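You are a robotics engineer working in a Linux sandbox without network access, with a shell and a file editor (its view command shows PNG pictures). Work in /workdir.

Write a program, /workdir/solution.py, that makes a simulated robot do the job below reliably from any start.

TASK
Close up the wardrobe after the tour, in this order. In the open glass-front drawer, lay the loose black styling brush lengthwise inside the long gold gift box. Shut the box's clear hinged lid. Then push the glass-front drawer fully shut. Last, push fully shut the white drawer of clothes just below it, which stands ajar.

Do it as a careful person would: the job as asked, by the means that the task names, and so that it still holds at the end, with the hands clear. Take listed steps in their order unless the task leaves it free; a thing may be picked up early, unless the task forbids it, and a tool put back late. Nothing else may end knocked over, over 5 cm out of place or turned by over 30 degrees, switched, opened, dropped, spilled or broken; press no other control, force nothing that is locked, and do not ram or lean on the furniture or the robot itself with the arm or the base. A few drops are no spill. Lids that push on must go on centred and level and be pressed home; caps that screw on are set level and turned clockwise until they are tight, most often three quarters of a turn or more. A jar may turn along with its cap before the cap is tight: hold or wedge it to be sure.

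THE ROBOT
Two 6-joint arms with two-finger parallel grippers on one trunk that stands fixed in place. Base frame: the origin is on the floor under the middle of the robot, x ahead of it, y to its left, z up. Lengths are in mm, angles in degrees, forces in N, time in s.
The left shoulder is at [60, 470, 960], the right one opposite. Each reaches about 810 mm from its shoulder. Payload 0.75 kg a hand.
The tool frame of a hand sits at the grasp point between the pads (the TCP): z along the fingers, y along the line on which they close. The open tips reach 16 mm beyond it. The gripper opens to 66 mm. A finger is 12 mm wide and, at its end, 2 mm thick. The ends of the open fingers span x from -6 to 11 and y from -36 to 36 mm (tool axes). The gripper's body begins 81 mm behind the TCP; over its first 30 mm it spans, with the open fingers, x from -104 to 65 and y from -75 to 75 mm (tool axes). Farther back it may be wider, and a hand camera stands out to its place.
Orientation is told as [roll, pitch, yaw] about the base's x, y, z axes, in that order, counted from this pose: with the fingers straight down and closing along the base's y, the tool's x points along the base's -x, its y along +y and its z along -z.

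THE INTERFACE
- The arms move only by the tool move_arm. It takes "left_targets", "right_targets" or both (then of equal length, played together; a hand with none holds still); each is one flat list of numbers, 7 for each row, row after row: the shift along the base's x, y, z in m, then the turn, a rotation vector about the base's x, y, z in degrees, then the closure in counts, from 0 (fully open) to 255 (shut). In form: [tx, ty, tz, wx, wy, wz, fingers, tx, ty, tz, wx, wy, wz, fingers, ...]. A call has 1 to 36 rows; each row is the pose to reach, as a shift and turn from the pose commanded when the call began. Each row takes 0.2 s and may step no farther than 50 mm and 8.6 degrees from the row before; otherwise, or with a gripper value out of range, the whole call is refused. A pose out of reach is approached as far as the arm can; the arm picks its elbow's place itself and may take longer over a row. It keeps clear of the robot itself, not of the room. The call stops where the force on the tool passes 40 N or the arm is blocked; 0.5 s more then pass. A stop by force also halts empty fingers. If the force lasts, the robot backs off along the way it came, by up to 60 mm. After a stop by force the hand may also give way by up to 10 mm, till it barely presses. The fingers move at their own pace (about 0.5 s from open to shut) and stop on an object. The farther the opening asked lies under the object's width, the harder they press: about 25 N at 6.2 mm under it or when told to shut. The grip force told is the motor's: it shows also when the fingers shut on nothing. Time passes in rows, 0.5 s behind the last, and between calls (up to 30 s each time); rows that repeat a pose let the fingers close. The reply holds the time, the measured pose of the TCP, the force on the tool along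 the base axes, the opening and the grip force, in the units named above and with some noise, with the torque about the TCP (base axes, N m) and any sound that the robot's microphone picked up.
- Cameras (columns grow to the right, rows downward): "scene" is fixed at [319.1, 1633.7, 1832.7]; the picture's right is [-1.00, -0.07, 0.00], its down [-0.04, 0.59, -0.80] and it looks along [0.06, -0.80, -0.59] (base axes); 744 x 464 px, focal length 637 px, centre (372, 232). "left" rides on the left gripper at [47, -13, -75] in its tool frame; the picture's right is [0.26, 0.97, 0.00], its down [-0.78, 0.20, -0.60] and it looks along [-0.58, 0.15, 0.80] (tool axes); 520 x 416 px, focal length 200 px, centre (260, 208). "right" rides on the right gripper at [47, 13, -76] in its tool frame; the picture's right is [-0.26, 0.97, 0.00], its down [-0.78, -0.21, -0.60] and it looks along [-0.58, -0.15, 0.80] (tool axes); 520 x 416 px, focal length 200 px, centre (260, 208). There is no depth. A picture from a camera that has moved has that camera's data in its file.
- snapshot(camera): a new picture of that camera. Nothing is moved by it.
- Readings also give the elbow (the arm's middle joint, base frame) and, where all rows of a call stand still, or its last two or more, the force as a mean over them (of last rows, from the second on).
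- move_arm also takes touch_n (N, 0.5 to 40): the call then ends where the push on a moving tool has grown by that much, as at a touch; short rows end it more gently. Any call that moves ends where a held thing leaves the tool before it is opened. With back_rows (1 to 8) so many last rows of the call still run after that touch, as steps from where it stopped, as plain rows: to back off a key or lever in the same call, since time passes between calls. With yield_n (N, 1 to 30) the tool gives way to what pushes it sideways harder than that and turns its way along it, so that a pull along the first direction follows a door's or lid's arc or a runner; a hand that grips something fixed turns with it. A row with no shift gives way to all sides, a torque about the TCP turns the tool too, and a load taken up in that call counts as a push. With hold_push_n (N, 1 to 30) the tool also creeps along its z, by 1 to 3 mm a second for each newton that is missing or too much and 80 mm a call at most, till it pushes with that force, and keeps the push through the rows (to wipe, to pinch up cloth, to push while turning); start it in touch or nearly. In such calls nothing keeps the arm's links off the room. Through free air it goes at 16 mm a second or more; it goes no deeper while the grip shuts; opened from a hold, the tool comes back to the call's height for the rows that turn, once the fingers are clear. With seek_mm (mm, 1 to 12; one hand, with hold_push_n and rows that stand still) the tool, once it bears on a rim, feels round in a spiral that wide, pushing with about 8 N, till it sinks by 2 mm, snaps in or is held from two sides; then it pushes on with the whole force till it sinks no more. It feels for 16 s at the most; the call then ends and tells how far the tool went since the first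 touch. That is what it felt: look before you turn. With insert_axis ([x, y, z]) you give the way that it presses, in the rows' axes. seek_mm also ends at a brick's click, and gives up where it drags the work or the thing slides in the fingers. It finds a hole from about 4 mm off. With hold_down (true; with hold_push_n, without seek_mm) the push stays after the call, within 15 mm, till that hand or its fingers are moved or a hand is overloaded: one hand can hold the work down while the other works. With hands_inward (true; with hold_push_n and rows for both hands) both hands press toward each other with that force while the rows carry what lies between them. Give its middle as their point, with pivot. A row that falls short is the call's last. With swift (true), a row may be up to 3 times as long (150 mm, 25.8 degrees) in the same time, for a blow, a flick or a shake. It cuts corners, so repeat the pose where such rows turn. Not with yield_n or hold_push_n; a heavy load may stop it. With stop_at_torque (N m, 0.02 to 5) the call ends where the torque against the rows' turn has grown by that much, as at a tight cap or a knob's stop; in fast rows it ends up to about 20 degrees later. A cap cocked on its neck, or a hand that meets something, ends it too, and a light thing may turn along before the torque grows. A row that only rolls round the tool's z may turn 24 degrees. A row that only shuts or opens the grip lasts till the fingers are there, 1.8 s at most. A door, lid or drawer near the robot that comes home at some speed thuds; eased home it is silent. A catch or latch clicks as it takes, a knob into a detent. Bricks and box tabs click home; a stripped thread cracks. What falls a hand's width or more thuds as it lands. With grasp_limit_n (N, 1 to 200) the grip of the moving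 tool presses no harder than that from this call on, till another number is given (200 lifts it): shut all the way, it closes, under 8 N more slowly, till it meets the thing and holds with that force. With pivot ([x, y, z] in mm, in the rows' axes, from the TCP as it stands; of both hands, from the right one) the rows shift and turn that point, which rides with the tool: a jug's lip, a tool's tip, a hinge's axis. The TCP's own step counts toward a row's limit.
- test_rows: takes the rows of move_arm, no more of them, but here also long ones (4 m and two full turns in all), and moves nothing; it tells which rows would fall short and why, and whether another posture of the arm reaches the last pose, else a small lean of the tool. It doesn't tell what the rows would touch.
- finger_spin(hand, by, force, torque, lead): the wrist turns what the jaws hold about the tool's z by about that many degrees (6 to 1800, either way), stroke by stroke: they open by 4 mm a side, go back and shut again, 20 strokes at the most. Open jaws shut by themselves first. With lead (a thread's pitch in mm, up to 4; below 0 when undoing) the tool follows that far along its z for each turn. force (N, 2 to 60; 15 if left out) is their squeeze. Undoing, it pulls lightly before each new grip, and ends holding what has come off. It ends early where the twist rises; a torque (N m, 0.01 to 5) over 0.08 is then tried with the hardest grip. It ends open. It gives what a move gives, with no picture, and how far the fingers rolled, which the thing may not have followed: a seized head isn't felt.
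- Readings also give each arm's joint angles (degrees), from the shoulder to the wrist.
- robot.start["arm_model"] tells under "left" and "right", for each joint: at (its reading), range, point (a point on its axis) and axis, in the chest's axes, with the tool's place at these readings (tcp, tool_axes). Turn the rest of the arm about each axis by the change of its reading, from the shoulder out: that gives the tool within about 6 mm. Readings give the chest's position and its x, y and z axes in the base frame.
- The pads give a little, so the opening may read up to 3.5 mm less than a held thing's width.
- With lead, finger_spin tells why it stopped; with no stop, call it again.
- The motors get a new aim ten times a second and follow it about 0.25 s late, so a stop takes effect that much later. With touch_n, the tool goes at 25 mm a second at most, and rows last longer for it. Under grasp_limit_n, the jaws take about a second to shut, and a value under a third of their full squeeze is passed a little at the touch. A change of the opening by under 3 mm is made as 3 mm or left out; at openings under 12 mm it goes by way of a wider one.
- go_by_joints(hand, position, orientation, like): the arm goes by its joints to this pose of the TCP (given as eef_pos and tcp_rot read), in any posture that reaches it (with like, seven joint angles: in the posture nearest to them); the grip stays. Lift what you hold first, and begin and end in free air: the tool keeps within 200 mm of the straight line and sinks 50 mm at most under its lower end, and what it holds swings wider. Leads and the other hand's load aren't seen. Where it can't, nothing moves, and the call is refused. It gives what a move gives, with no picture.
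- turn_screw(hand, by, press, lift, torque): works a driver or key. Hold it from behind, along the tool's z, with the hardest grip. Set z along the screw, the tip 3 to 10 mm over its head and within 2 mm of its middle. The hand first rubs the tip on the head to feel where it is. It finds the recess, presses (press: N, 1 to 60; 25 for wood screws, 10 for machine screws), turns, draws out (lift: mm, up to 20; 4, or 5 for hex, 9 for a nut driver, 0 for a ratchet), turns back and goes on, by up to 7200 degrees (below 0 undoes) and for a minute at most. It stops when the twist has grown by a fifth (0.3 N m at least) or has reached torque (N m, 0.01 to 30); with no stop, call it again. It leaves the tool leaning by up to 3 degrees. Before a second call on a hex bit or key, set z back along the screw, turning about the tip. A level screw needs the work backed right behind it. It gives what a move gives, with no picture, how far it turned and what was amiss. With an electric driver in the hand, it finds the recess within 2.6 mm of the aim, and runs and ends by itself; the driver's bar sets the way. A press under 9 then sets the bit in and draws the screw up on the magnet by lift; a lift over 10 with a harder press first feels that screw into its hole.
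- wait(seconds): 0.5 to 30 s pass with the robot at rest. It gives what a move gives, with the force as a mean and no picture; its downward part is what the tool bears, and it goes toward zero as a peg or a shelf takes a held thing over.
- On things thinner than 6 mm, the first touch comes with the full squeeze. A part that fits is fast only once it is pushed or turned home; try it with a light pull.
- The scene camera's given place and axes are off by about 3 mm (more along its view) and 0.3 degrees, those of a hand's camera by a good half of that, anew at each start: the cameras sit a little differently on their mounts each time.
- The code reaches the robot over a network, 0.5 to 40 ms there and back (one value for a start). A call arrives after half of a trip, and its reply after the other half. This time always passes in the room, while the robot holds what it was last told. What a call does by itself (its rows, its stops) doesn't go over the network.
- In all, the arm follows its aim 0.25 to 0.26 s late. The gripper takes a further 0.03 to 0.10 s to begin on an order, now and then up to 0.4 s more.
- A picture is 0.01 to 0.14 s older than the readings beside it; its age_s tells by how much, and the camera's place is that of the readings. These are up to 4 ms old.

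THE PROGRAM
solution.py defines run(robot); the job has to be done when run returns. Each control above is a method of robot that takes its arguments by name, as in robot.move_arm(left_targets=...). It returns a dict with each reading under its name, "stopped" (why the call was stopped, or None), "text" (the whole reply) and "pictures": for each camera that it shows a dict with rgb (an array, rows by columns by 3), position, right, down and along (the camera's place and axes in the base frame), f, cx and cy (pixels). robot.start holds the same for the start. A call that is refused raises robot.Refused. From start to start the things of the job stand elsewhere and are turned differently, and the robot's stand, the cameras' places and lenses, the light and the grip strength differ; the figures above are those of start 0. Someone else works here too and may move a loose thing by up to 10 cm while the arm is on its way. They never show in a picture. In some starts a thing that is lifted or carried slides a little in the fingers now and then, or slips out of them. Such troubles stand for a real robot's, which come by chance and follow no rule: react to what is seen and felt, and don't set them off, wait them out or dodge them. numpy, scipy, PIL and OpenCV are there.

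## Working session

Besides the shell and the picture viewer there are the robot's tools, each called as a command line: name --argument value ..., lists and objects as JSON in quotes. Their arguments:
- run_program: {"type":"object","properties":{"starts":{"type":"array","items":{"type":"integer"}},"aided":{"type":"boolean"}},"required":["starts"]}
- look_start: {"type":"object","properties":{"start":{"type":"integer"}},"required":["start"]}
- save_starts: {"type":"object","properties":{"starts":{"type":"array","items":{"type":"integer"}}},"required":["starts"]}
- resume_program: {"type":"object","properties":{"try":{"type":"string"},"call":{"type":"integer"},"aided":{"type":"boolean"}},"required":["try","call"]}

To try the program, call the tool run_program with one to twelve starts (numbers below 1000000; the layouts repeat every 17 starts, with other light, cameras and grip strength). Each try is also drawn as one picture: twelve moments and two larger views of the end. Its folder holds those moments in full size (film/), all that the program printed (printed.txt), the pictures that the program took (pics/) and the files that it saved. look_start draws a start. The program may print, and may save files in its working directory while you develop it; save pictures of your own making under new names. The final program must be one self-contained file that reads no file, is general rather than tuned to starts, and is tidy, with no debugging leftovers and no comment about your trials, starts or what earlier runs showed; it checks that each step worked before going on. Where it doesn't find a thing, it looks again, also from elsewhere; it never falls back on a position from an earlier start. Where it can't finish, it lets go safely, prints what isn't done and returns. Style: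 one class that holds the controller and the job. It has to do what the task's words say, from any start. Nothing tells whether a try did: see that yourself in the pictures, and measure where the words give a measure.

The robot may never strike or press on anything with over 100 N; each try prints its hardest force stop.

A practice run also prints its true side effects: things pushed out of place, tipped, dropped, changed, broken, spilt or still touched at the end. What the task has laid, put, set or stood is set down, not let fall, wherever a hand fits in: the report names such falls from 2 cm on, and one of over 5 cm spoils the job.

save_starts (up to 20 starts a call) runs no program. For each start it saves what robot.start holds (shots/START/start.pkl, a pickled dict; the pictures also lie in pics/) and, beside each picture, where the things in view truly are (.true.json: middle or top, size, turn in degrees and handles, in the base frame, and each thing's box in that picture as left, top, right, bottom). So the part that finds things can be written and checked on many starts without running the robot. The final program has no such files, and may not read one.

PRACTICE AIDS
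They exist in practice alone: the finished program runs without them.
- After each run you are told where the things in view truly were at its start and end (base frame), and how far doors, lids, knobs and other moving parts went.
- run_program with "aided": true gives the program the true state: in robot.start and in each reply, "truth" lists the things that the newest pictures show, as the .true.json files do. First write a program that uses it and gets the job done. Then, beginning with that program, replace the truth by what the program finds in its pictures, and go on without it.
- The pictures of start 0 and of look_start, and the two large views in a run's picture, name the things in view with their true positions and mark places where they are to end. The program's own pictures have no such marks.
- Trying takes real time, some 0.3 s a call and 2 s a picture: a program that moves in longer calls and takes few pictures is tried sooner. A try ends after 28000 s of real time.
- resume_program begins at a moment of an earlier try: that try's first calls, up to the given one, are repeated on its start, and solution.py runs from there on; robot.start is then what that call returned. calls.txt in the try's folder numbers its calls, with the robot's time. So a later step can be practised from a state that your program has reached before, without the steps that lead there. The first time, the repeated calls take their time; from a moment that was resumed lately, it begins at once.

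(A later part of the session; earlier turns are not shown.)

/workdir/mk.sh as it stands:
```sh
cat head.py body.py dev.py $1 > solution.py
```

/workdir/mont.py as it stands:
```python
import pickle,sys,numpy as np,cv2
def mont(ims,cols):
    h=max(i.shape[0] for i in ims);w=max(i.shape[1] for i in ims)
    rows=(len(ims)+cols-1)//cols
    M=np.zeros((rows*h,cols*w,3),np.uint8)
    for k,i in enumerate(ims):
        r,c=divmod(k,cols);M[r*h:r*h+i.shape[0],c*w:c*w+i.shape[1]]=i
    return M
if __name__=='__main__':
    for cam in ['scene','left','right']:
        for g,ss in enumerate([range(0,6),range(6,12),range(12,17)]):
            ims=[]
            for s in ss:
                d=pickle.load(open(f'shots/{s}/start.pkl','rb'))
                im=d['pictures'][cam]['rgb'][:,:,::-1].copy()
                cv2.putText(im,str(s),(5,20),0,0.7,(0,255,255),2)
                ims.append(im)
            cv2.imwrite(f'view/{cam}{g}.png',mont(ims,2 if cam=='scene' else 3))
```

```bash
cd /workdir && sed -n 421,900p body.py; cat dev.py; cat off.py
```

```text
        """Slides the box a little away from the glass, so that the hand's width fits beside it."""
        hand = self.box_hand()
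        self.view_box(hand)
        for _ in range(3):
            need = BOX_ROOM_U - self.box[0, 3]
            if need < 5:
                return
            inside = self.within_reach(hand, self.box @ frame((25, 0, 7), y=-6) @ DOWN)
            self.settle(hand, raised(inside, 125), within=4)
            self.see_box(hand)
            inside = self.within_reach(hand, self.box @ frame((25, 0, 7), y=-6) @ DOWN)
            self.settle(hand, raised(inside, 35), within=3)
            self.see_box(hand)
            inside = self.within_reach(hand, self.box @ frame((25, 0, 7), y=-6) @ DOWN)
            need = BOX_ROOM_U - self.box[0, 3]
            self.settle(hand, inside, speed=60)
            pushed = frame((12 + need, 0, 0)) @ inside
            self.note('before push')  # DEV
            self.move(hand, pushed, speed=25)
            self.note('after push')  # DEV
            self.move(hand, frame((-8, 0, 0)) @ pushed, frame((-8, 0, 40)) @ pushed, speed=60)
            self.box = frame((need, 0, 0)) @ self.box
            self.view_box(hand)

    # ---------------------------------------------------------------- the brush

    @staticmethod
    def grasp(end, tilt, lean):
        """Tool pose on the brush's head; with end 1 the hand's camera is on the handle's side."""
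        return frame(BRUSH_GRIP, z=90 * end, y=lean, x=-tilt) @ frame(z=90) @ DOWN @ frame((-2, 0, -7))

    def laying_pose(self, held, drop=9.0):
        """Tool pose that has the held brush level and lengthwise in the middle of the box."""
        end = 1 if held[0, 0] > 0 else -1
        along = held[:3, 0] * -end
        across = np.array([0.0, 1, 0]) - along * along[1]
        across *= -1 / norm(across)
        axes = np.eye(4)
        axes[:3] = np.c_[across, along, np.cross(across, along), held[:3, 3]]
        return self.box @ frame((0, 0, BOX_FLOOR + BRUSH_HALF_HEIGHT + drop), y=-3) @ inv(axes)

    def can_lay(self, held, stretch=MAX_STRETCH):
        pose = self.laying_pose(held)
        return self.reaches('left', pose, raised(pose, 100), stretch=stretch)

    def best_grasp(self, brush, grasps, least):
        """The first of the (cost, grasp) pairs, cheapest and roomiest first, that the left arm can do."""
        rated = []
        for cost, grasp in grasps:
            room = self.clearance(brush @ grasp)
            if room >= least:
                rated.append((cost + 2 * max(0, 20 - room), grasp))
        for cost, grasp in sorted(rated, key=lambda pair: pair[0]):
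            if self.reaches('left', brush @ grasp, at_height(brush @ grasp, TRAVEL_HEIGHT)):
                return grasp
        return None

    def direct_grasps(self):
        """Grasps with which the brush can go into the box, with their costs."""
        grasps = []
        for end, tilt in itertools.product((1, -1), (20, 25, 30, 35, 40)):
            if tilt <= (40 if end == 1 else 35) and self.can_lay(inv(self.grasp(end, tilt, 0))):
                flip = self.brush[1, 0] * end > 0
                grasps += [(abs(tilt - 28) + abs(lean) + 25 * flip, self.grasp(end, tilt, lean)) for lean in range(-9, 10, 3)]
        return grasps

    def pick(self, grasp):
        """Takes the brush from the drawer's floor. False if it has to be looked for again."""
        hand = 'left'
        for rise, within in ((130, 6), (45, 2.5), (0, 1.5)):
            planned = self.brush
            if not self.settle(hand, raised(self.brush @ grasp, rise), within, speed=150 if rise else 70):
                return False
            if not self.see_brush(hand):
                return False
            moved = step_between(planned, self.brush)
            if norm(moved[:2]) > (20 if rise else 8) or abs(moved[5]) > 12 or self.clearance(self.brush @ grasp) < 5:
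                return False
        if norm(step_between(self.tool(hand), self.brush @ grasp)[:3]) > 3:
            self.settle(hand, self.brush @ grasp, speed=70)
        self.held = inv(grasp)
        self.note('before grip')  # DEV
        if not 42 < self.grip(hand, 0) < 60:
            self.held = None
            self.grip(hand, OPEN)
            return False
        self.move(hand, raised(self.tool(hand), 70), speed=100)
        self.note('lifted')  # DEV
        return self.see_held(hand) is not None

    def put_aside(self):
        """Lays the held brush on the free floor of the drawer, placed so that it can be taken into the box."""
        hand, grasp, direct = 'left', inv(self.held), self.direct_grasps()
        v_now = np.clip((self.tool(hand) @ self.held)[1, 3], 20, 100)
        spots = []
        for u, v, yaw in itertools.product((100, 108, 92, 116), (v_now, v_now + 40), (-90, 90)):
            spot = frame((u, v, FLOOR + BRUSH_HALF_HEIGHT), z=yaw)
            turn = norm(step_between(self.tool(hand), spot @ grasp)[3:])
            room = self.clearance(spot @ grasp)
            if self.reaches(hand, spot @ grasp):
                useful = self.best_grasp(spot, direct, 12) is not None
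                spots.append((100 * (not useful) + 5 * max(0, 14 - room) + turn / 6 + abs(u - 100) / 2, spot, turn))
        _, spot, turn = min(spots, key=lambda entry: entry[0])
        offset = self.offset[hand]
        if turn > 60:
            self.travel(hand, at_height(spot @ grasp, TRAVEL_HEIGHT))
            self.offset[hand] = offset
        self.move(hand, raised(spot @ grasp, 70))
        if self.see_held(hand) is not None:
            self.settle(hand, raised(spot @ grasp, 4), within=3, speed=70)
        self.note('aside')  # DEV
        self.grip(hand, OPEN)
        self.held, self.brush = None, spot
        self.move(hand, raised(self.tool(hand), 90), speed=100)

    def find_brush(self):
        for v in (self.brush[1, 3], 60, -120, 220):
            self.opening['left'] = OPEN
            self.travel('left', frame((110, v, TRAVEL_HEIGHT), x=-28, z=90) @ DOWN, within=15)
            self.brush = frame((110, v, FLOOR + BRUSH_HALF_HEIGHT))
            if self.see_brush('left', span=(90, 170)):
                return True
        return False

    def fetch_brush(self):
        """Ends with the brush in the left hand, held so that it can go into the box."""
        self.take_turn('left')
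        for _ in range(6):
            if not self.find_brush():
                raise Unfinished('the brush was not found')
            grasp = self.best_grasp(self.brush, self.direct_grasps(), 12)
            direct = grasp is not None
            if not direct:
                others = [(abs(lean) + abs(tilt - 15) / 3 + 15 * (self.brush[1, 0] * end > 0), self.grasp(end, tilt, lean))
                          for end in (1, -1) for tilt in range(-15, 31, 5) for lean in range(-30, 31, 5)]
                grasp = self.best_grasp(self.brush, others, 8)
            if grasp is None:
                raise Unfinished('the hand does not fit round the brush')
            self.note('plan', direct, grasp)  # DEV
            self.travel('left', at_height(self.brush @ grasp, TRAVEL_HEIGHT), within=15)
            if self.pick(grasp):
                if direct and self.can_lay(self.held, MAX_STRETCH + 12):
                    return
                self.put_aside()
        raise Unfinished('the brush could not be picked up')

    def lay_brush(self):
        """Lowers the held brush into the box and lets go."""
        hand = 'left'
        before = frame((0, 230, 0)) @ raised(self.laying_pose(self.held), 100)
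        turn = norm(step_between(self.tool(hand), before)[3:])
        self.travel(hand, before, within=25, height=TRAVEL_HEIGHT if turn > 60 else 800)
        for rise, within in ((100, 6), (100, 4), (45, 2), (0, 1.5)):
            if not self.settle(hand, raised(self.laying_pose(self.held), rise), within, speed=150 if rise > 50 else 60):
                self.note('blocked')  # DEV
            view = self.see_held(hand)
            if view is None:
                return False
            self.see_box(hand, view)
            self.note('lay %d' % rise)  # DEV
        self.grip(hand, self.reading[hand + '_width'] + 8)
        self.held = None
        self.note('released')  # DEV
        self.move(hand, raised(self.tool(hand), 45), speed=60)
        self.opening[hand] = OPEN
        self.move(hand, raised(self.tool(hand), 70))
        self.see_box(hand)
        return True

    # ---------------------------------------------------------------- the lid

    def lid_path(self, hand, start_angle):
        """Fingertip poses that come down behind the lid and follow it round until it lies on the box."""
        tip = frame((-5, 0, -16))
        back = HINGE + (LID * -np.cos(np.radians(start_angle)) + 20, 0, LID * np.sin(np.radians(start_angle)) - 20)
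        points = [back + (0, 0, 60), back]
        for angle in np.radians(np.linspace(start_angle, 8, 10)):
            rising = angle > np.pi / 2
            points.append(HINGE + (-np.cos(angle) * (LID if rising else 76), 0, np.sin(angle) * LID - 18 if rising else 76 * np.sin(angle)))
        towards = 1 if hand == 'right' else -1
        last = self.within_reach(hand, self.box @ frame(points[-1], y=12) @ DOWN @ tip) @ inv(tip)
        plans = []
        for yaw, lean, tilt in itertools.product((0, 20, -20, 40, -40), (0, 8, -8), range(0, 41, 5)):
            first = self.box @ frame(back, x=tilt * towards, y=lean, z=yaw) @ DOWN
            turn = step_between(first, last) * (0, 0, 0, 1, 1, 1)
            path = []
            for point, share in zip(points, np.clip(np.linspace(-0.4, 1.1, len(points)), 0, 1)):
                pose = stepped(first, turn * share)
                pose[:3, 3] = carry(self.box, point)
                path.append(pose @ tip)
            room = min(self.clearance(pose, 0, with_box=False) for pose in path[:6])
            plans.append((tilt / 2 + abs(yaw) / 2 + abs(lean - 3) + 3 * max(0, 25 - room), room, path))
        for _, room, path in sorted(plans, key=lambda plan: plan[0]):
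            if room > 8 and self.reaches(hand, *path[:5], stretch=MAX_STRETCH - 12):
                return path
        raise Unfinished('the hand cannot get behind the lid')

    def shut_lid(self):
        hand = self.box_hand()
        view = self.view_box(hand)
        self.note('lid', view)  # DEV
        path = self.lid_path(hand, 130)
        self.opening[hand] = 0
        self.move(hand, at_height(path[0], TRAVEL_HEIGHT))
        self.settle(hand, path[1], within=4, speed=100)
        for part in (path[2:5], path[5:8], path[8:]):
            self.move(hand, *part, speed=70)
            self.note('arc')  # DEV
        self.send(hand, [np.zeros(6)] * 8, hold_push_n=6)
        self.note('pressed')  # DEV
        self.move(hand, raised(self.tool(hand), 50), speed=80)
        view = self.view_box(hand)
        self.note('lid', view)  # DEV

    # ---------------------------------------------------------------- the drawers

    def pushing_pose(self, u, v, z, lean, roll=0):
        """The shut fingers' tip at a point, leaning from the vertical along the way from the left shoulder."""
        way = np.array([u, v]) - carry(inv(self.drawer), self.chains['left']['points'][1])[:2]
        return frame((u, v, z), z=np.degrees(np.arctan2(way[1], way[0])), y=-lean) @ DOWN @ frame(z=roll) @ frame((0, 0, -16))

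    def push_home(self, pose_at, near, home):
        hand = 'left'
        for u in np.linspace(near, home - 25, 4)[1:]:
            self.move(hand, pose_at(u), speed=70)
            self.note('push')  # DEV
        for _ in range(3):
            before = self.tool(hand)[0, 3]
            self.move(hand, frame((50, 0, 0)) @ self.tool(hand), speed=20, touch_n=8)
            self.note('home')  # DEV
            if self.tool(hand)[0, 3] - before < 1.5:
                break

    def shut_drawers(self):
        hand = 'left'
        self.take_turn(hand)
        self.opening[hand] = 0
        shoulder_v = carry(inv(self.drawer), self.chains[hand]['points'][1])[1]
        v = shoulder_v - 200

        def on_glass(u):
            lean = np.interp(u, (0, 280), (30, 58))
            return frame((u, v, np.interp(u, (0, 60), (820, 810))), y=-lean) @ DOWN @ frame((0, 0, -16))
        self.travel(hand, raised(on_glass(-20), 60), within=5)
        self.look(hand)
        self.settle(hand, on_glass(-20), within=4, speed=80)
        self.move(hand, on_glass(10), speed=40)
        self.note('push')  # DEV
        self.push_home(on_glass, 10, CABINET - 4)
        self.move(hand, on_glass(280))
        self.look(hand)
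        self.look('scene')

        def on_low(u, z=LOW_DRAWER_TOP - 25):
            return self.pushing_pose(u, shoulder_v, z, 50, 90)
        self.move(hand, on_low(230, 810), on_low(230, 700))
        self.look(hand)
        self.settle(hand, on_low(LOW_DRAWER_FRONT - 30), within=5)
        self.look(hand)
        self.push_home(on_low, LOW_DRAWER_FRONT - 30, CABINET)
        self.move(hand, on_low(280), on_low(250, 750))
        self.look(hand)
        self.move(hand, on_low(250, 900))
        self.look('scene')

    # ---------------------------------------------------------------- the job

    def run(self):
        self.survey()
        self.make_room()
        self.fetch_brush()
        self.lay_brush()
        self.shut_lid()
        self.shut_drawers()


def run(robot):
    WardrobeJob(robot).run()


import pickle, traceback
def six(T): return np.r_[T[:3,3],rotvec(T)].round(1).tolist()
def xyy(T): return [*T[:2,3].round(1).tolist(),round(float(yaw_of(T)),1)]
class Dev(WardrobeJob):
    n=0;T={};pend=None;fmax=0;TD=None
    def __init__(s,robot):
        super().__init__(robot);s.upd(robot.start);snap=robot.snapshot
        class R:
            start=robot.start;Refused=robot.Refused
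            def __getattr__(_,k): return getattr(robot,k)
            def snapshot(_,camera):
                rep=snap(camera=camera);s.upd(rep);s.pic=dict(rep['pictures'][camera]);return rep
        s.robot=R();s.keys={l.split(':')[0] for l in robot.start['text'].split('\n')}
    def upd(s,rep):
        for t in rep.get('truth') or []: s.T[t['name']]=t
        if s.TD is None and 'glass-front drawer' in s.T:
            t=s.T['glass-front drawer'];o=np.array(t['handles'][0]);c=np.array(t['centre']);a=np.degrees(np.arctan2(*(c-o)[1::-1]));o[2]=0;s.TD=frame(o,z=a)@frame((2,0,0))
    def true(s):
        if s.TD is None: return None,None
        b=s.T['gift box'];r=s.T.get('styling brush')
        return inv(s.TD)@frame([*b['centre'][:2],RIM],z=b['yaw']%180-90),r and inv(s.TD)@frame(r['centre'],z=r['yaw'])
    def send(s,hand,steps,**o):
        ok=super().send(hand,steps,**o);r=s.reading;s.h=hand
        extra=[l[:110] for l in r['text'].split('\n') if l.startswith('heard') or 'out of reach' in l]
        if not ok or extra: print('  !!',r['time'],hand,r[hand+'_eef_pos'],r[hand+'_contact_force'],(r['stopped'] or '')[:95],extra)
        return ok
    def look(s,cam):
        v=super().look(cam);s.n+=1;s.cur=dict(n=s.n,cam=cam,pic=s.pic,reading={k:x for k,x in s.reading.items() if k not in('pictures','truth','arm_model')},T=dict(s.T),TD=s.TD,calls=[],
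          state=dict(drawer=s.drawer,box=s.box,brush=s.brush,held=s.held,offset=dict(s.offset),located=dict(s.located)),caller=traceback.extract_stack()[-2].name)
        s.save();return v
    def save(s): pickle.dump(s.cur,open('p%03d.pkl'%s.cur['n'],'wb'))
    def search(s,*a,**k):
        r=super().search(*a,**k);s.sc=r[1];return r
    def find_glass(s,*a,**k):
        r=super().find_glass(*a,**k);s.gc=r[1];return r
    def fit(s,view,edges,*a,**k):
        r=super().fit(view,edges,*a,**k);s.sh=r[2];s.cur['calls'].append(view['dbg']);s.save();return r
    def locate(s,hand,view,edges,*a):
        s.sh=s.gc=0;r=super().locate(hand,view,edges,*a);isbox=edges is BOX_EDGES;t=s.true()[0 if isbox else 1]
        print('%3d'%s.n,hand[0],'box' if isbox else 'brush','z%d'%s.tool(hand)[2,3],'sc %.2f gl %.3f sh %.2f'%(s.sc,s.gc,s.sh),r is not None and xyy(r),'true',t is not None and xyy(t),'off',six(s.offset[hand]))
        return r
    def see_held(s,hand):
        s.sh=0;old=s.held;r=super().see_held(hand)
        print('%3d'%s.n,'held sh %.2f'%s.sh,'w',s.reading[hand+'_width'],r is not None and six(inv(old)@s.held));return r
    def note(s,tag,*a):
        h=getattr(s,'h','left');r=s.reading
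        if tag=='plan':
            g=a[1];print('PLAN direct',a[0],'end',np.sign(g[0,0]),'tilt %.0f lean %.0f room %.0f'%(np.degrees(np.arcsin(g[0,2]))*np.sign(g[0,0]),np.degrees(np.arcsin(g[2,1])),s.clearance(s.brush@g)));return
        if tag=='lid':
            an,sc=s.lid_angle(a[0]);print('LID true',s.T.get('gift box lid',{}).get('now'),'peaks',[(an[i],round(sc[i],2)) for i in range(len(an)) if sc[i]>.08 and sc[i]==sc[max(0,i-3):i+4].max()]);return
        msg=''
        if s.TD is not None:
            s.robot.snapshot(camera='scene');b,br=s.true()
            if tag in('push','home'): msg='glass %s low %s'%(s.T['glass-front drawer']['now'],s.T.get('sweater drawer',{}).get('now'))
            else: msg='box %s t%s lid %s brush %s t%s'%(xyy(b),s.T['gift box']['tilt'],s.T['gift box lid']['now'],br is not None and [*xyy(br),br[2,3].item()],s.T.get('styling brush',{}).get('tilt'))
        print('  >',tag,r['time'],s.tool(h)[:3,3].round(1).tolist(),'F',r[h+'_contact_force'],'w',r[h+'_width'],'q2',r[h+'_joint angles'][1],msg)
def run(robot):
    Dev(robot).run()
import pickle,sys,glob,numpy as np,cv2
exec(open('head.py').read()+open('body.py').read()+open('dev.py').read())
from mont import mont
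def L(p): return pickle.load(open(p,'rb'))
class Fake:
    Refused=Exception
    def __init__(s,start): s.start=start
    def snapshot(s,camera): return {'pictures':{camera:s.pic or s.start['pictures'][camera]}}
    pic=None
def job(n):
    j=WardrobeJob(Fake(L(f'shots/{n}/start.pkl')));j.note=lambda *a:None;return j
```

```bash
cd /workdir && sh mk.sh && python -c "import ast;ast.parse(open('solution.py').read())"
```

```text
(no output)
```

run_program --starts '[0,4,5]' --aided true

```text
start 0: the program ran to its end; ended at 120 s after 132 calls; force stops 4, the hardest at 40 N; side effects: none; picture: runs/009_start0/film.png
truly, at the start (base frame, mm): styling brush middle [409.0, 519.0, 705.0], turned -105.0 degrees; gift box middle [347.0, 149.0, 717.0], turned -95.0 degrees; gift box lid middle [410.0, 142.0, 794.0], turned to 110.0 degrees (shut 0.0, open 130.0); glass-front drawer middle [596.0, 461.0, 709.0], slid to 360.0 (shut 0.0, open 420.0); sweater drawer middle [827.0, 440.0, 523.0], slid to 90.0 (shut 0.0, open 420.0); headphones middle [607.0, 114.0, 722.0], turned -95.0 degrees; mascara tube middle [361.0, 276.0, 694.0], turned -94.0 degrees
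truly, at the end (base frame, mm): styling brush middle [704.0, 121.0, 733.0], turned -100.0 degrees; gift box middle [700.0, 130.0, 725.0], turned -104.0 degrees; gift box lid middle [698.0, 127.0, 760.0], turned to 2.6 degrees (shut 0.0, open 130.0); glass-front drawer middle [935.0, 430.0, 709.0], slid to 19.3 (shut 0.0, open 420.0); sweater drawer middle [916.0, 432.0, 523.0], slid to 0.0 (shut 0.0, open 420.0); rolled socks middle [753.0, 497.0, 905.0], turned -94.0 degrees; rolled belt middle [746.0, 316.0, 899.0], turned -95.0 degrees; rolled socks middle [763.0, 606.0, 905.0], turned -101.0 degrees; mascara tube middle [696.0, 245.0, 694.0], turned -94.0 degrees; sock drawer middle [916.0, 432.0, 912.0], slid to 0.0 (shut 0.0, open 420.0); rolled socks middle [773.0, 716.0, 905.0], turned -108.0 degrees; patterned scarf middle [802.0, 205.0, 612.0], its own corners (two of the hem, then the upper outer ends) [[700.0, 352.0, 628.0], [668.0, 80.0, 627.0], [916.0, 46.0, 610.0], [947.0, 305.0, 603.0]], the middle of its top edge [921.0, 165.0, 609.0], 33% lying open; shoe wax lid middle [670.0, -510.0, 867.0], turned -95.0 degrees; tin of shoe wax middle [670.0, -510.0, 860.0], turned -95.0 degrees
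truly, parts that move: gift box lid turns from 0 (shut) to 130 (open) degrees: 110 at the start, 2 to 130 on the way, 2.6 at the end; glass-front drawer slides from 0 (shut) to 420 (open) mm: 360 at the start, 19.3 to 360 on the way, 19.3 at the end; sweater drawer slides from 0 (shut) to 420 (open) mm: 90 at the start, -0 to 90 on the way, 0 at the end; sock drawer slides from 0 (shut) to 420 (open) mm: 0 at the start, 0 to 0 on the way, 0 at the end; loungewear drawer slides from 0 (shut) to 420 (open) mm: 0 at the start, 0 to 0 on the way, 0 at the end
 hand): the force on the tool changed by as much as was asked; the comman []
  > home 100.2 [309.8, -228.8, 809.9] F [7.0, -3.5, 0.8] w 0.0 q2 43.0 glass 20.8 low 90.0
  !! 104.5 left [539.0, 397.5, 825.4] [11.3, -1.2, -11.4]  ['left hand out of reach, approached as far as the arm can: row 13 (row 13: joint 4 at its end (1 is at the shou']
  !! 105.9 left [541.1, 405.1, 754.9] [-8.5, 1.3, 9.3]  ['left hand out of reach, approached as far as the arm can: row 4 (row 4: joint 4 at its end (1 is at the should']
  !! 107.0 left [542.4, 412.6, 704.4] [-7.6, -1.3, 10.9]  ['left hand out of reach, approached as far as the arm can: row 3 (row 3: joint 4 at its end (1 is at the should']
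  !! 107.9 left [543.6, 416.9, 663.5] [-6.3, -0.8, 9.1]  ['left hand out of reach, approached as far as the arm can: row 2 (row 2: joint 4 at its end (1 is at the should']
  !! 108.9 left [545.8, 420.4, 646.0] [-6.0, 1.0, 11.2]  ['left hand out of reach, approached as far as the arm can: row 2 (row 2: joint 4 at its end (1 is at the should']
  !! 109.6 left [547.6, 421.5, 638.6] [-7.9, -0.5, 9.8]  ['left hand out of reach, approached as far as the arm can: row 1 (row 1: joint 4 at its end (1 is at the should']
  !! 110.8 left [566.4, 421.4, 630.8] [-12.9, -0.3, 11.7]  ['left hand out of reach, approached as far as the arm can: row 3 (row 3: joint 4 at its end (1 is at the should']
  > push 110.8 [249.4, -22.3, 630.8] F [-12.9, -0.3, 11.7] w 0.0 q2 61.2 glass 20.8 low 89.2
  !! 112.1 left [598.4, 418.8, 627.0] [-14.8, 0.7, 12.9]  ['left hand out of reach, approached as far as the arm can: row 4 (row 4: joint 4 at its end (1 is at the should']
  > push 112.1 [281.5, -22.1, 627.0] F [-14.8, 0.7, 12.9] w 0.0 q2 63.4 glass 20.8 low 57.6
  > push 113.5 [323.6, -21.3, 625.2] F [-17.3, 0.7, 12.2] w 0.0 q2 66.6 glass 20.8 low 15.8
  !! 115.3 left [656.0, 414.5, 624.0] [0.7, -0.6, 1.0] stopped in row 6 (left hand): the force on the tool passed its limit at 40 N (the readings are  ['heard: thud']
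  > home 115.3 [339.2, -21.4, 624.0] F [0.7, -0.6, 1.0] w 0.0 q2 68.2 glass 19.6 low -0.0
  !! 116.4 left [656.3, 414.8, 623.2] [-5.3, 0.3, 2.4] stopped in row 2 (left hand): the force on the tool changed by as much as was asked; the comman []
  > home 116.4 [339.5, -21.0, 623.2] F [-5.3, 0.3, 2.4] w 0.0 q2 68.3 glass 19.3 low -0.0
  !! 117.6 left [604.6, 423.0, 623.7] [12.2, 0.1, -15.4]  ['left hand out of reach, approached as far as the arm can: row 3 (row 3: joint 4 at its end (1 is at the should']

start 4: the program ran to its end; ended at 118 s after 118 calls; force stops 1, the hardest at 43 N; side effects: none; picture: runs/009_start4/film.png
truly, at the start (base frame, mm): styling brush middle [372.0, 362.0, 705.0], turned -79.0 degrees; gift box middle [315.0, -35.0, 717.0], turned -94.0 degrees; gift box lid middle [378.0, -40.0, 794.0], turned to 110.0 degrees (shut 0.0, open 130.0); glass-front drawer middle [556.0, 284.0, 709.0], slid to 360.0 (shut 0.0, open 420.0); rolled socks middle [712.0, 324.0, 905.0], turned -93.0 degrees; mascara tube middle [326.0, 92.0, 694.0], turned -93.0 degrees; microphone case middle [572.0, 493.0, 781.0], turned -90.0 degrees; rolled socks middle [719.0, 433.0, 905.0], turned -100.0 degrees; headphones middle [576.0, -63.0, 722.0], turned -94.0 degrees; battery case middle [505.0, 152.0, 728.0], turned -93.0 degrees; rolled belt middle [710.0, 143.0, 899.0], turned -94.0 degrees; rolled socks middle [726.0, 543.0, 905.0], turned -107.0 degrees; memory card case middle [452.0, 571.0, 708.0], turned -94.0 degrees; ring light case middle [642.0, 493.0, 723.0], turned -94.0 degrees; camera middle [672.0, 176.0, 730.0], turned -84.0 degrees; wristwatch middle [777.0, -61.0, 885.0], turned -4.0 degrees
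truly, at the end (base frame, mm): styling brush middle [718.0, -70.0, 725.0], turned 84.0 degrees; gift box middle [711.0, -66.0, 717.0], turned -94.0 degrees; gift box lid middle [710.0, -67.0, 751.0], turned to 2.6 degrees (shut 0.0, open 130.0); glass-front drawer middle [915.0, 260.0, 709.0], slid to 0.0 (shut 0.0, open 420.0); sweater drawer middle [877.0, 263.0, 523.0], slid to 0.0 (shut 0.0, open 420.0); rolled socks middle [719.0, 433.0, 905.0], turned -100.0 degrees; rolled socks middle [726.0, 543.0, 905.0], turned -107.0 degrees; rolled socks middle [712.0, 324.0, 905.0], turned -93.0 degrees; rolled belt middle [710.0, 143.0, 899.0], turned -94.0 degrees; sock drawer middle [877.0, 263.0, 912.0], slid to 0.0 (shut 0.0, open 420.0)
truly, parts that move: gift box lid turns from 0 (shut) to 130 (open) degrees: 110 at the start, 2.2 to 130 on the way, 2.6 at the end; glass-front drawer slides from 0 (shut) to 420 (open) mm: 360 at the start, -0 to 360 on the way, 0 at the end; sock drawer slides from 0 (shut) to 420 (open) mm: 0 at the start, 0 to 0 on the way, 0 at the end; sweater drawer slides from 0 (shut) to 420 (open) mm: 90 at the start, -0 to 90 on the way, 0 at the end
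 102.2 left [502.8, 416.8, 824.9] [12.4, -3.2, -9.0]  ['left hand out of reach, approached as far as the arm can: row 13 (row 13: joint 4 at its end (1 is at the shou']
  !! 103.3 left [502.3, 423.0, 769.9] [-9.5, 1.0, 8.1]  ['left hand out of reach, approached as far as the arm can: row 3 (row 3: joint 4 at its end (1 is at the should']
  !! 104.4 left [506.9, 428.4, 712.0] [-8.1, -0.1, 10.9]  ['left hand out of reach, approached as far as the arm can: row 3 (row 3: joint 4 at its end (1 is at the should']
  !! 105.3 left [508.1, 432.6, 676.1] [-7.3, -0.7, 10.2]  ['left hand out of reach, approached as far as the arm can: row 2 (row 2: joint 4 at its end (1 is at the should']
  !! 106.2 left [511.2, 434.3, 653.2] [-7.1, 0.0, 11.3]  ['left hand out of reach, approached as far as the arm can: row 2 (row 2: joint 4 at its end (1 is at the should']
  !! 106.9 left [511.8, 435.6, 645.2] [-6.7, 0.0, 11.2]  ['left hand out of reach, approached as far as the arm can: row 1 (row 1: joint 4 at its end (1 is at the should']
  !! 107.9 left [522.5, 435.7, 639.0] [-10.0, 0.1, 10.6]  ['left hand out of reach, approached as far as the arm can: row 2 (row 2: joint 4 at its end (1 is at the should']
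  > push 107.9 [239.7, 138.2, 639.0] F [-10.0, 0.1, 10.6] w 0.0 q2 58.4 glass 0.0 low 90.0
  !! 109.0 left [554.5, 434.7, 631.3] [-12.2, 0.3, 12.2]  ['left hand out of reach, approached as far as the arm can: row 3 (row 3: joint 4 at its end (1 is at the should']
  > push 109.0 [271.7, 139.1, 631.3] F [-12.2, 0.3, 12.2] w 0.0 q2 60.5 glass 0.0 low 71.2
  !! 110.3 left [592.3, 432.5, 627.2] [-15.8, 0.9, 12.1]  ['left hand out of reach, approached as far as the arm can: row 4 (row 4: joint 4 at its end (1 is at the should']
  > push 110.3 [309.6, 139.2, 627.2] F [-15.8, 0.9, 12.1] w 0.0 q2 63.0 glass 0.0 low 33.6
  !! 113.2 left [626.0, 432.2, 622.2] [2.6, -2.2, -1.3] stopped in row 11 (left hand): the force on the tool changed by as much as was asked; the comma ['heard: thud']
  > home 113.2 [343.2, 141.0, 622.2] F [2.6, -2.2, -1.3] w 0.0 q2 65.8 glass 0.0 low -0.0
  !! 114.2 left [626.3, 432.1, 620.1] [10.3, -1.1, -6.3] stopped in row 2 (left hand): the force on the tool changed by as much as was asked; the comman []
  > home 114.2 [343.5, 140.9, 620.1] F [10.3, -1.1, -6.3] w 0.0 q2 66.0 glass 0.0 low -0.0
  !! 115.1 left [582.5, 437.2, 623.4] [11.3, 0.4, -14.7]  ['left hand out of reach, approached as far as the arm can: row 2 (row 2: joint 4 at its end (1 is at the should']

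start 5: the program ran to its end; ended at 196 s after 192 calls; force stops 2, the hardest at 47 N; side effects: none; picture: runs/009_start5/film.png
truly, at the start (base frame, mm): styling brush middle [375.0, 210.0, 705.0], turned -89.0 degrees; gift box middle [329.0, -141.0, 717.0], turned -87.0 degrees; gift box lid middle [392.0, -139.0, 794.0], turned to 110.0 degrees (shut 0.0, open 130.0); glass-front drawer middle [533.0, 203.0, 709.0], slid to 360.0 (shut 0.0, open 420.0); mascara tube middle [325.0, -13.0, 694.0], turned -86.0 degrees; battery case middle [497.0, 66.0, 728.0], turned -86.0 degrees; microphone case middle [526.0, 413.0, 781.0], turned -83.0 degrees; headphones middle [591.0, -140.0, 722.0], turned -87.0 degrees
truly, at the end (base frame, mm): styling brush middle [709.0, -122.0, 725.0], turned -93.0 degrees; gift box middle [709.0, -118.0, 717.0], turned -90.0 degrees; gift box lid middle [709.0, -120.0, 749.0], turned to -0.0 degrees (shut 0.0, open 130.0); glass-front drawer middle [892.0, 219.0, 709.0], slid to -0.0 (shut 0.0, open 420.0); sweater drawer middle [849.0, 217.0, 523.0], slid to 5.4 (shut 0.0, open 420.0); filter wallet middle [659.0, 582.0, 689.0], turned -87.0 degrees; microphone case middle [886.0, 429.0, 781.0], turned -83.0 degrees; striped top middle [838.0, 424.0, 595.0], its own corners (two of the hem, then the upper outer ends) [[601.0, 653.0, 583.0], [626.0, 162.0, 607.0], [1061.0, 267.0, 586.0], [1044.0, 599.0, 586.0]], the middle of its top edge [1033.0, 433.0, 586.0], 90% lying open
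truly, parts that move: gift box lid turns from 0 (shut) to 130 (open) degrees: 110 at the start, -0 to 130 on the way, -0 at the end; glass-front drawer slides from 0 (shut) to 420 (open) mm: 360 at the start, -0 to 360 on the way, -0 at the end; sock drawer slides from 0 (shut) to 420 (open) mm: 0 at the start, 0 to 0 on the way, 0 at the end; sweater drawer slides from 0 (shut) to 420 (open) mm: 90 at the start, 1.2 to 90 on the way, 5.4 at the end

  !! 180.3 left [466.6, 459.6, 824.9] [10.6, -2.3, -13.7]  ['left hand out of reach, approached as far as the arm can: row 13 (row 13: joint 4 at its end (1 is at the shou']
  !! 181.3 left [466.9, 465.3, 800.2] [-0.1, -3.0, 9.3]  ['left hand out of reach, approached as far as the arm can: row 2 (row 2: joint 4 at its end (1 is at the should']
  !! 182.4 left [464.1, 471.0, 721.2] [-5.9, -1.7, 11.2]  ['left hand out of reach, approached as far as the arm can: row 3 (row 3: joint 4 at its end (1 is at the should']
  !! 183.4 left [467.2, 475.2, 685.5] [-4.0, -0.7, 11.2]  ['left hand out of reach, approached as far as the arm can: row 2 (row 2: joint 4 at its end (1 is at the should']
  !! 184.1 left [468.9, 477.0, 666.4] [-4.1, -1.5, 11.4]  ['left hand out of reach, approached as far as the arm can: row 1 (row 1: joint 4 at its end (1 is at the should']
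  !! 184.8 left [469.5, 478.2, 656.2] [-3.4, -1.3, 11.8]  ['left hand out of reach, approached as far as the arm can: row 1 (row 1: joint 4 at its end (1 is at the should']
  !! 185.8 left [479.8, 480.4, 648.0] [-8.1, -0.2, 10.6]  ['left hand out of reach, approached as far as the arm can: row 2 (row 2: joint 4 at its end (1 is at the should']
  > push 185.8 [237.7, 239.5, 648.0] F [-8.1, -0.2, 10.6] w 0.0 q2 56.3 glass -0.0 low 90.0
  !! 187.0 left [504.9, 481.8, 645.7] [-10.8, -1.5, 16.9]  ['left hand out of reach, approached as far as the arm can: row 3 (row 3: joint 4 at its end (1 is at the should']
  > push 187.0 [262.8, 239.8, 645.7] F [-10.8, -1.5, 16.9] w 0.0 q2 57.3 glass -0.0 low 73.8
  !! 188.4 left [546.8, 484.8, 643.3] [-12.6, -1.9, 22.0]  ['left hand out of reach, approached as far as the arm can: row 4 (row 4: joint 4 at its end (1 is at the should']
  > push 188.4 [304.8, 240.9, 643.3] F [-12.6, -1.9, 22.0] w 0.0 q2 58.9 glass -0.0 low 41.2
  !! 191.6 left [586.9, 486.4, 643.2] [-6.3, -1.4, 5.8] stopped in row 13 (left hand): the force on the tool passed its limit at 40 N (the readings are []
  > home 191.6 [344.9, 240.8, 643.2] F [-6.3, -1.4, 5.8] w 0.0 q2 60.5 glass -0.0 low 1.3
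  !! 192.7 left [586.9, 486.4, 643.3] [-4.4, -1.0, 5.0] stopped in row 2 (left hand): the force on the tool changed by as much as was asked; the comman []
  > home 192.7 [344.9, 240.8, 643.3] F [-4.4, -1.0, 5.0] w 0.0 q2 60.5 glass -0.0 low 1.2
  !! 193.7 left [556.6, 485.8, 641.5] [6.4, -0.9, -6.7]  ['left hand out of reach, approached as far as the arm can: row 2 (row 2: joint 4 at its end (1 is at the should']
```

```bash
cd /workdir && grep -v "out of reach" runs/009_start0/printed.txt | cut -c1-230
```

```text
  2 l box z901 sc 0.68 gl 0.067 sh 0.91 [67.9, -308.3, 0.3] true [62.8, -333.5, 0.2] off [-5.0, -3.9, -11.4, 1.7, -1.8, 1.0]
  3 l box z873 sc 0.58 gl 0.002 sh 0.83 [67.4, -309.1, -0.1] true [62.8, -333.5, 0.2] off [-7.3, -0.9, -5.5, 1.1, -2.3, 0.5]
  4 l box z787 sc 0.41 gl 0.000 sh 0.79 [66.7, -309.5, -0.2] true [62.8, -333.5, 0.2] off [-10.2, -0.5, -3.3, 1.3, -2.9, 0.3]
  > before push 15.3 [90.1, -307.4, 753.7] F [11.2, -11.2, -9.4] w 66.0 q2 37.5 box [62.8, -333.5, 0.2] t0 lid 110.0 brush [90.7, 40.6, -99.8, 705.0] t0
  > after push 17.7 [134.4, -312.0, 758.4] F [-13.5, 11.1, 4.2] w 66.0 q2 41.6 box [88.9, -334.1, -0.8] t10 lid 130.0 brush [90.7, 40.6, -99.8, 705.0] t0
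  5 l box z908 sc 0.52 gl 0.067 sh 0.83 [89.0, -299.8, -0.7] true [84.9, -333.5, -0.8] off [-4.6, 1.0, -7.0, -0.4, -1.7, 1.7]
  6 l box z876 sc 0.64 gl 0.000 sh 0.91 [88.6, -300.3, -1.3] true [84.9, -333.5, -0.8] off [-6.7, 1.9, -3.7, -0.4, -2.2, 0.9]
  7 l box z787 sc 0.40 gl 0.000 sh 0.71 [87.8, -300.7, -1.7] true [84.9, -333.5, -0.8] off [-9.9, 3.0, -1.9, -0.4, -2.7, 0.4]
  > before push 27.5 [113.8, -301.7, 755.0] F [-11.4, 11.6, 3.9] w 66.0 q2 38.6 box [84.9, -333.5, -0.8] t0 lid 130.0 brush [90.7, 40.6, -99.8, 705.0] t0
  > after push 29.1 [134.4, -302.4, 754.6] F [-13.0, 10.4, 3.5] w 66.0 q2 41.0 box [94.8, -332.5, -1.8] t0 lid 130.0 brush [90.7, 40.6, -99.8, 705.0] t0
  8 l box z907 sc 0.64 gl 0.063 sh 0.88 [99.1, -297.9, -2.6] true [94.8, -332.5, -1.8] off [-4.8, 1.1, -6.4, -0.4, -2.0, 1.7]
  9 l brush z898 sc 0.77 gl 0.050 sh 0.81 [83.3, 60.9, -97.9] true [90.7, 40.6, -99.8] off [2.1, -6.3, -4.8, 1.6, -0.2, -0.9]
PLAN direct True end 1.0 tilt 30 lean 3 room 17
 10 l brush z851 sc 0.80 gl 0.047 sh 0.72 [93.1, 50.5, -97.4] true [90.7, 40.6, -99.8] off [4.2, -9.9, -3.1, 2.6, 1.3, 0.6]
 11 l brush z760 sc 0.85 gl 0.000 sh 0.81 [93.1, 51.0, -98.4] true [90.7, 40.6, -99.8] off [6.2, -11.0, -2.6, 3.0, 1.7, -0.8]
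 12 l brush z718 sc 0.61 gl 0.000 sh 0.57 [92.9, 51.4, -97.5] true [90.7, 40.6, -99.8] off [9.0, -9.4, -2.6, 2.2, 2.4, 0.0]
  > before grip 47.6 [96.4, 75.1, 716.2] F [-3.2, -0.9, -7.6] w 66.0 q2 44.2 box [94.8, -332.5, -1.8] t0 lid 130.0 brush [90.7, 40.6, -99.8, 705.0] t0
  > lifted 50.3 [94.3, 75.4, 781.3] F [13.2, 4.4, -11.2] w 51.6 q2 34.9 box [94.8, -332.5, -1.8] t0 lid 130.0 brush [89.7, 40.6, -99.8, 770.0] t1
 13 held sh 0.91 w 51.6 [3.0, -1.3, 2.5, -0.2, 1.2, -2.3]
 14 held sh 0.76 w 51.6 [1.8, -0.2, -1.4, 0.8, 2.3, -0.6]
 14 l box z838 sc 0.25 gl 0.021 sh 0.38 False true [94.8, -332.5, -1.8] off [0.0, 0.0, 0.0, 0.0, 0.0, 0.0]
  > lay 100 54.1 [99.8, -269.4, 838.7] F [-11.8, 6.4, 2.3] w 51.6 q2 21.2 box [94.8, -332.5, -1.8] t0 lid 130.0 brush [111.3, -315.0, -91.8, 837.0] t8
 15 held sh 0.81 w 51.6 [-0.2, 0.8, -4.8, 3.8, 3.0, -0.1]
 15 l box z832 sc 0.23 gl 0.043 sh 0.83 [171.3, -294.9, -5.3] true [94.8, -332.5, -1.8] off [-9.6, 3.9, 5.1, -1.7, -2.4, -1.2]
  > lay 100 55.2 [96.9, -265.0, 832.1] F [9.9, -7.7, -8.2] w 51.6 q2 21.3 box [94.8, -332.5, -1.8] t0 lid 130.0 brush [112.3, -314.9, -91.8, 842.0] t10
 16 held sh 0.45 w 51.4 [0.3, -1.3, 1.6, -6.9, 0.7, 1.7]
 16 l box z790 sc 0.30 gl 0.000 sh 0.48 False true [103.0, -333.8, -0.8] off [-9.6, 3.9, 5.1, -1.7, -2.4, -1.2]
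  > lay 45 58.4 [173.2, -265.5, 790.8] F [-16.3, 3.6, 4.6] w 51.4 q2 37.2 box [103.0, -333.8, -0.8] t17 lid 130.0 brush [187.4, -313.0, -92.8, 799.0] t9
  !! 61.4 left [481.8, 174.2, 774.3] [-5.7, 1.5, 2.4] stopped in row 3 (left hand): the force on the tool passed its limit at 40 N (the readings are  []
  !! 64.3 left [480.5, 174.8, 774.1] [-5.2, 2.5, 2.9] stopped in row 2 (left hand): the force on the tool passed its limit at 40 N (the readings are  []
  > blocked 64.3 [182.8, -271.3, 763.6] F [-5.2, 2.5, 2.9] w 49.2 q2 42.5 box [106.0, -333.5, -0.8] t51 lid 121.1 brush [195.8, -316.2, -90.8, 778.0] t15
 17 held sh 0.43 w 49.2 [1.7, 0.6, -1.2, -0.4, 8.2, 1.5]
 17 l box z763 sc 0.16 gl 0.000 sh 0.00 False true [106.0, -333.5, -0.8] off [-9.6, 3.9, 5.1, -1.7, -2.4, -1.2]
  > lay 0 64.3 [182.8, -271.3, 763.6] F [-5.2, 2.5, 2.9] w 49.2 q2 42.5 box [106.0, -333.5, -0.8] t51 lid 121.1 brush [195.8, -316.2, -90.8, 778.0] t15
  > released 66.3 [182.0, -271.5, 763.4] F [-7.2, 4.5, 2.4] w 57.1 q2 42.4 box [106.0, -333.5, -0.8] t51 lid 121.4 brush [195.8, -316.2, -90.8, 778.0] t15
 18 l box z883 sc 0.48 gl 0.000 sh 0.98 [66.5, -298.8, -8.7] true [85.6, -319.3, -8.8] off [-0.2, -0.4, 1.1, -0.2, 0.2, 0.1]
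 19 l box z895 sc 0.69 gl 0.069 sh 0.81 [76.2, -293.3, -8.8] true [85.6, -319.3, -8.8] off [0.5, -3.3, 4.3, 1.4, -0.1, 1.0]
LID true 109.7 peaks [(np.float64(0.0), np.float64(0.5)), (np.float64(2.0), np.float64(0.5)), (np.float64(4.0), np.float64(0.5)), (np.float64(6.0), np.float64(0.5)), (np.float64(8.0), np.float64(0.5)), (np.float64(10.0), np.float6
  > arc 77.6 [150.8, -301.4, 834.1] F [16.2, -11.5, -6.4] w 0.0 q2 36.3 box [85.6, -319.3, -8.8] t4 lid 95.8 brush [90.4, -327.9, -94.8, 733.0] t4
  > arc 79.3 [95.0, -293.7, 835.8] F [13.2, -10.3, -5.3] w 0.0 q2 30.5 box [84.6, -319.4, -8.8] t5 lid 3.4 brush [90.4, -327.9, -94.8, 733.0] t4
  > arc 81.5 [54.0, -290.0, 779.6] F [3.6, -1.5, 5.6] w 0.0 q2 35.0 box [85.6, -319.3, -8.8] t4 lid 2.6 brush [90.4, -327.9, -94.8, 733.0] t4
  > pressed 83.7 [52.8, -290.1, 774.2] F [-0.7, 3.0, 10.5] w 0.0 q2 35.4 box [84.7, -320.4, -8.8] t5 lid 2.0 brush [90.5, -328.9, -94.8, 733.0] t5
 20 l box z899 sc 0.62 gl 0.067 sh 0.75 [77.1, -296.3, -8.1] true [85.7, -320.3, -8.8] off [0.7, -3.0, 0.4, 1.3, -0.0, 0.9]
LID true 2.6 peaks [(np.float64(0.0), np.float64(0.5)), (np.float64(2.0), np.float64(0.5)), (np.float64(4.0), np.float64(0.5)), (np.float64(6.0), np.float64(0.5)), (np.float64(8.0), np.float64(0.5)), (np.float64(10.0), np.float64(
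  > push 92.3 [-4.5, -220.8, 829.0] F [-28.4, 12.2, 14.3] w 0.0 q2 5.7 glass 346.2 low 90.0
  > push 94.4 [105.3, -225.4, 821.4] F [-29.5, 8.1, 15.1] w 0.0 q2 18.4 glass 233.9 low 90.0
  > push 96.6 [209.8, -228.7, 817.1] F [-30.9, 4.2, 14.6] w 0.0 q2 30.8 glass 127.4 low 90.0
  !! 98.9 left [607.2, 211.4, 807.9] [10.8, -5.1, -5.7] stopped in row 8 (left hand): the force on the tool passed its limit at 40 N (the readings are  []
  > push 98.9 [308.3, -227.9, 807.9] F [10.8, -5.1, -5.7] w 0.0 q2 43.0 glass 20.8 low 90.0
  !! 100.2 left [608.6, 210.4, 809.9] [7.0, -3.5, 0.8] stopped in row 3 (left hand): the force on the tool changed by as much as was asked; the comman []
  > home 100.2 [309.8, -228.8, 809.9] F [7.0, -3.5, 0.8] w 0.0 q2 43.0 glass 20.8 low 90.0
  > push 110.8 [249.4, -22.3, 630.8] F [-12.9, -0.3, 11.7] w 0.0 q2 61.2 glass 20.8 low 89.2
  > push 112.1 [281.5, -22.1, 627.0] F [-14.8, 0.7, 12.9] w 0.0 q2 63.4 glass 20.8 low 57.6
  > push 113.5 [323.6, -21.3, 625.2] F [-17.3, 0.7, 12.2] w 0.0 q2 66.6 glass 20.8 low 15.8
  !! 115.3 left [656.0, 414.5, 624.0] [0.7, -0.6, 1.0] stopped in row 6 (left hand): the force on the tool passed its limit at 40 N (the readings are  ['heard: thud']
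  > home 115.3 [339.2, -21.4, 624.0] F [0.7, -0.6, 1.0] w 0.0 q2 68.2 glass 19.6 low -0.0
  !! 116.4 left [656.3, 414.8, 623.2] [-5.3, 0.3, 2.4] stopped in row 2 (left hand): the force on the tool changed by as much as was asked; the comman []
  > home 116.4 [339.5, -21.0, 623.2] F [-5.3, 0.3, 2.4] w 0.0 q2 68.3 glass 19.3 low -0.0
```

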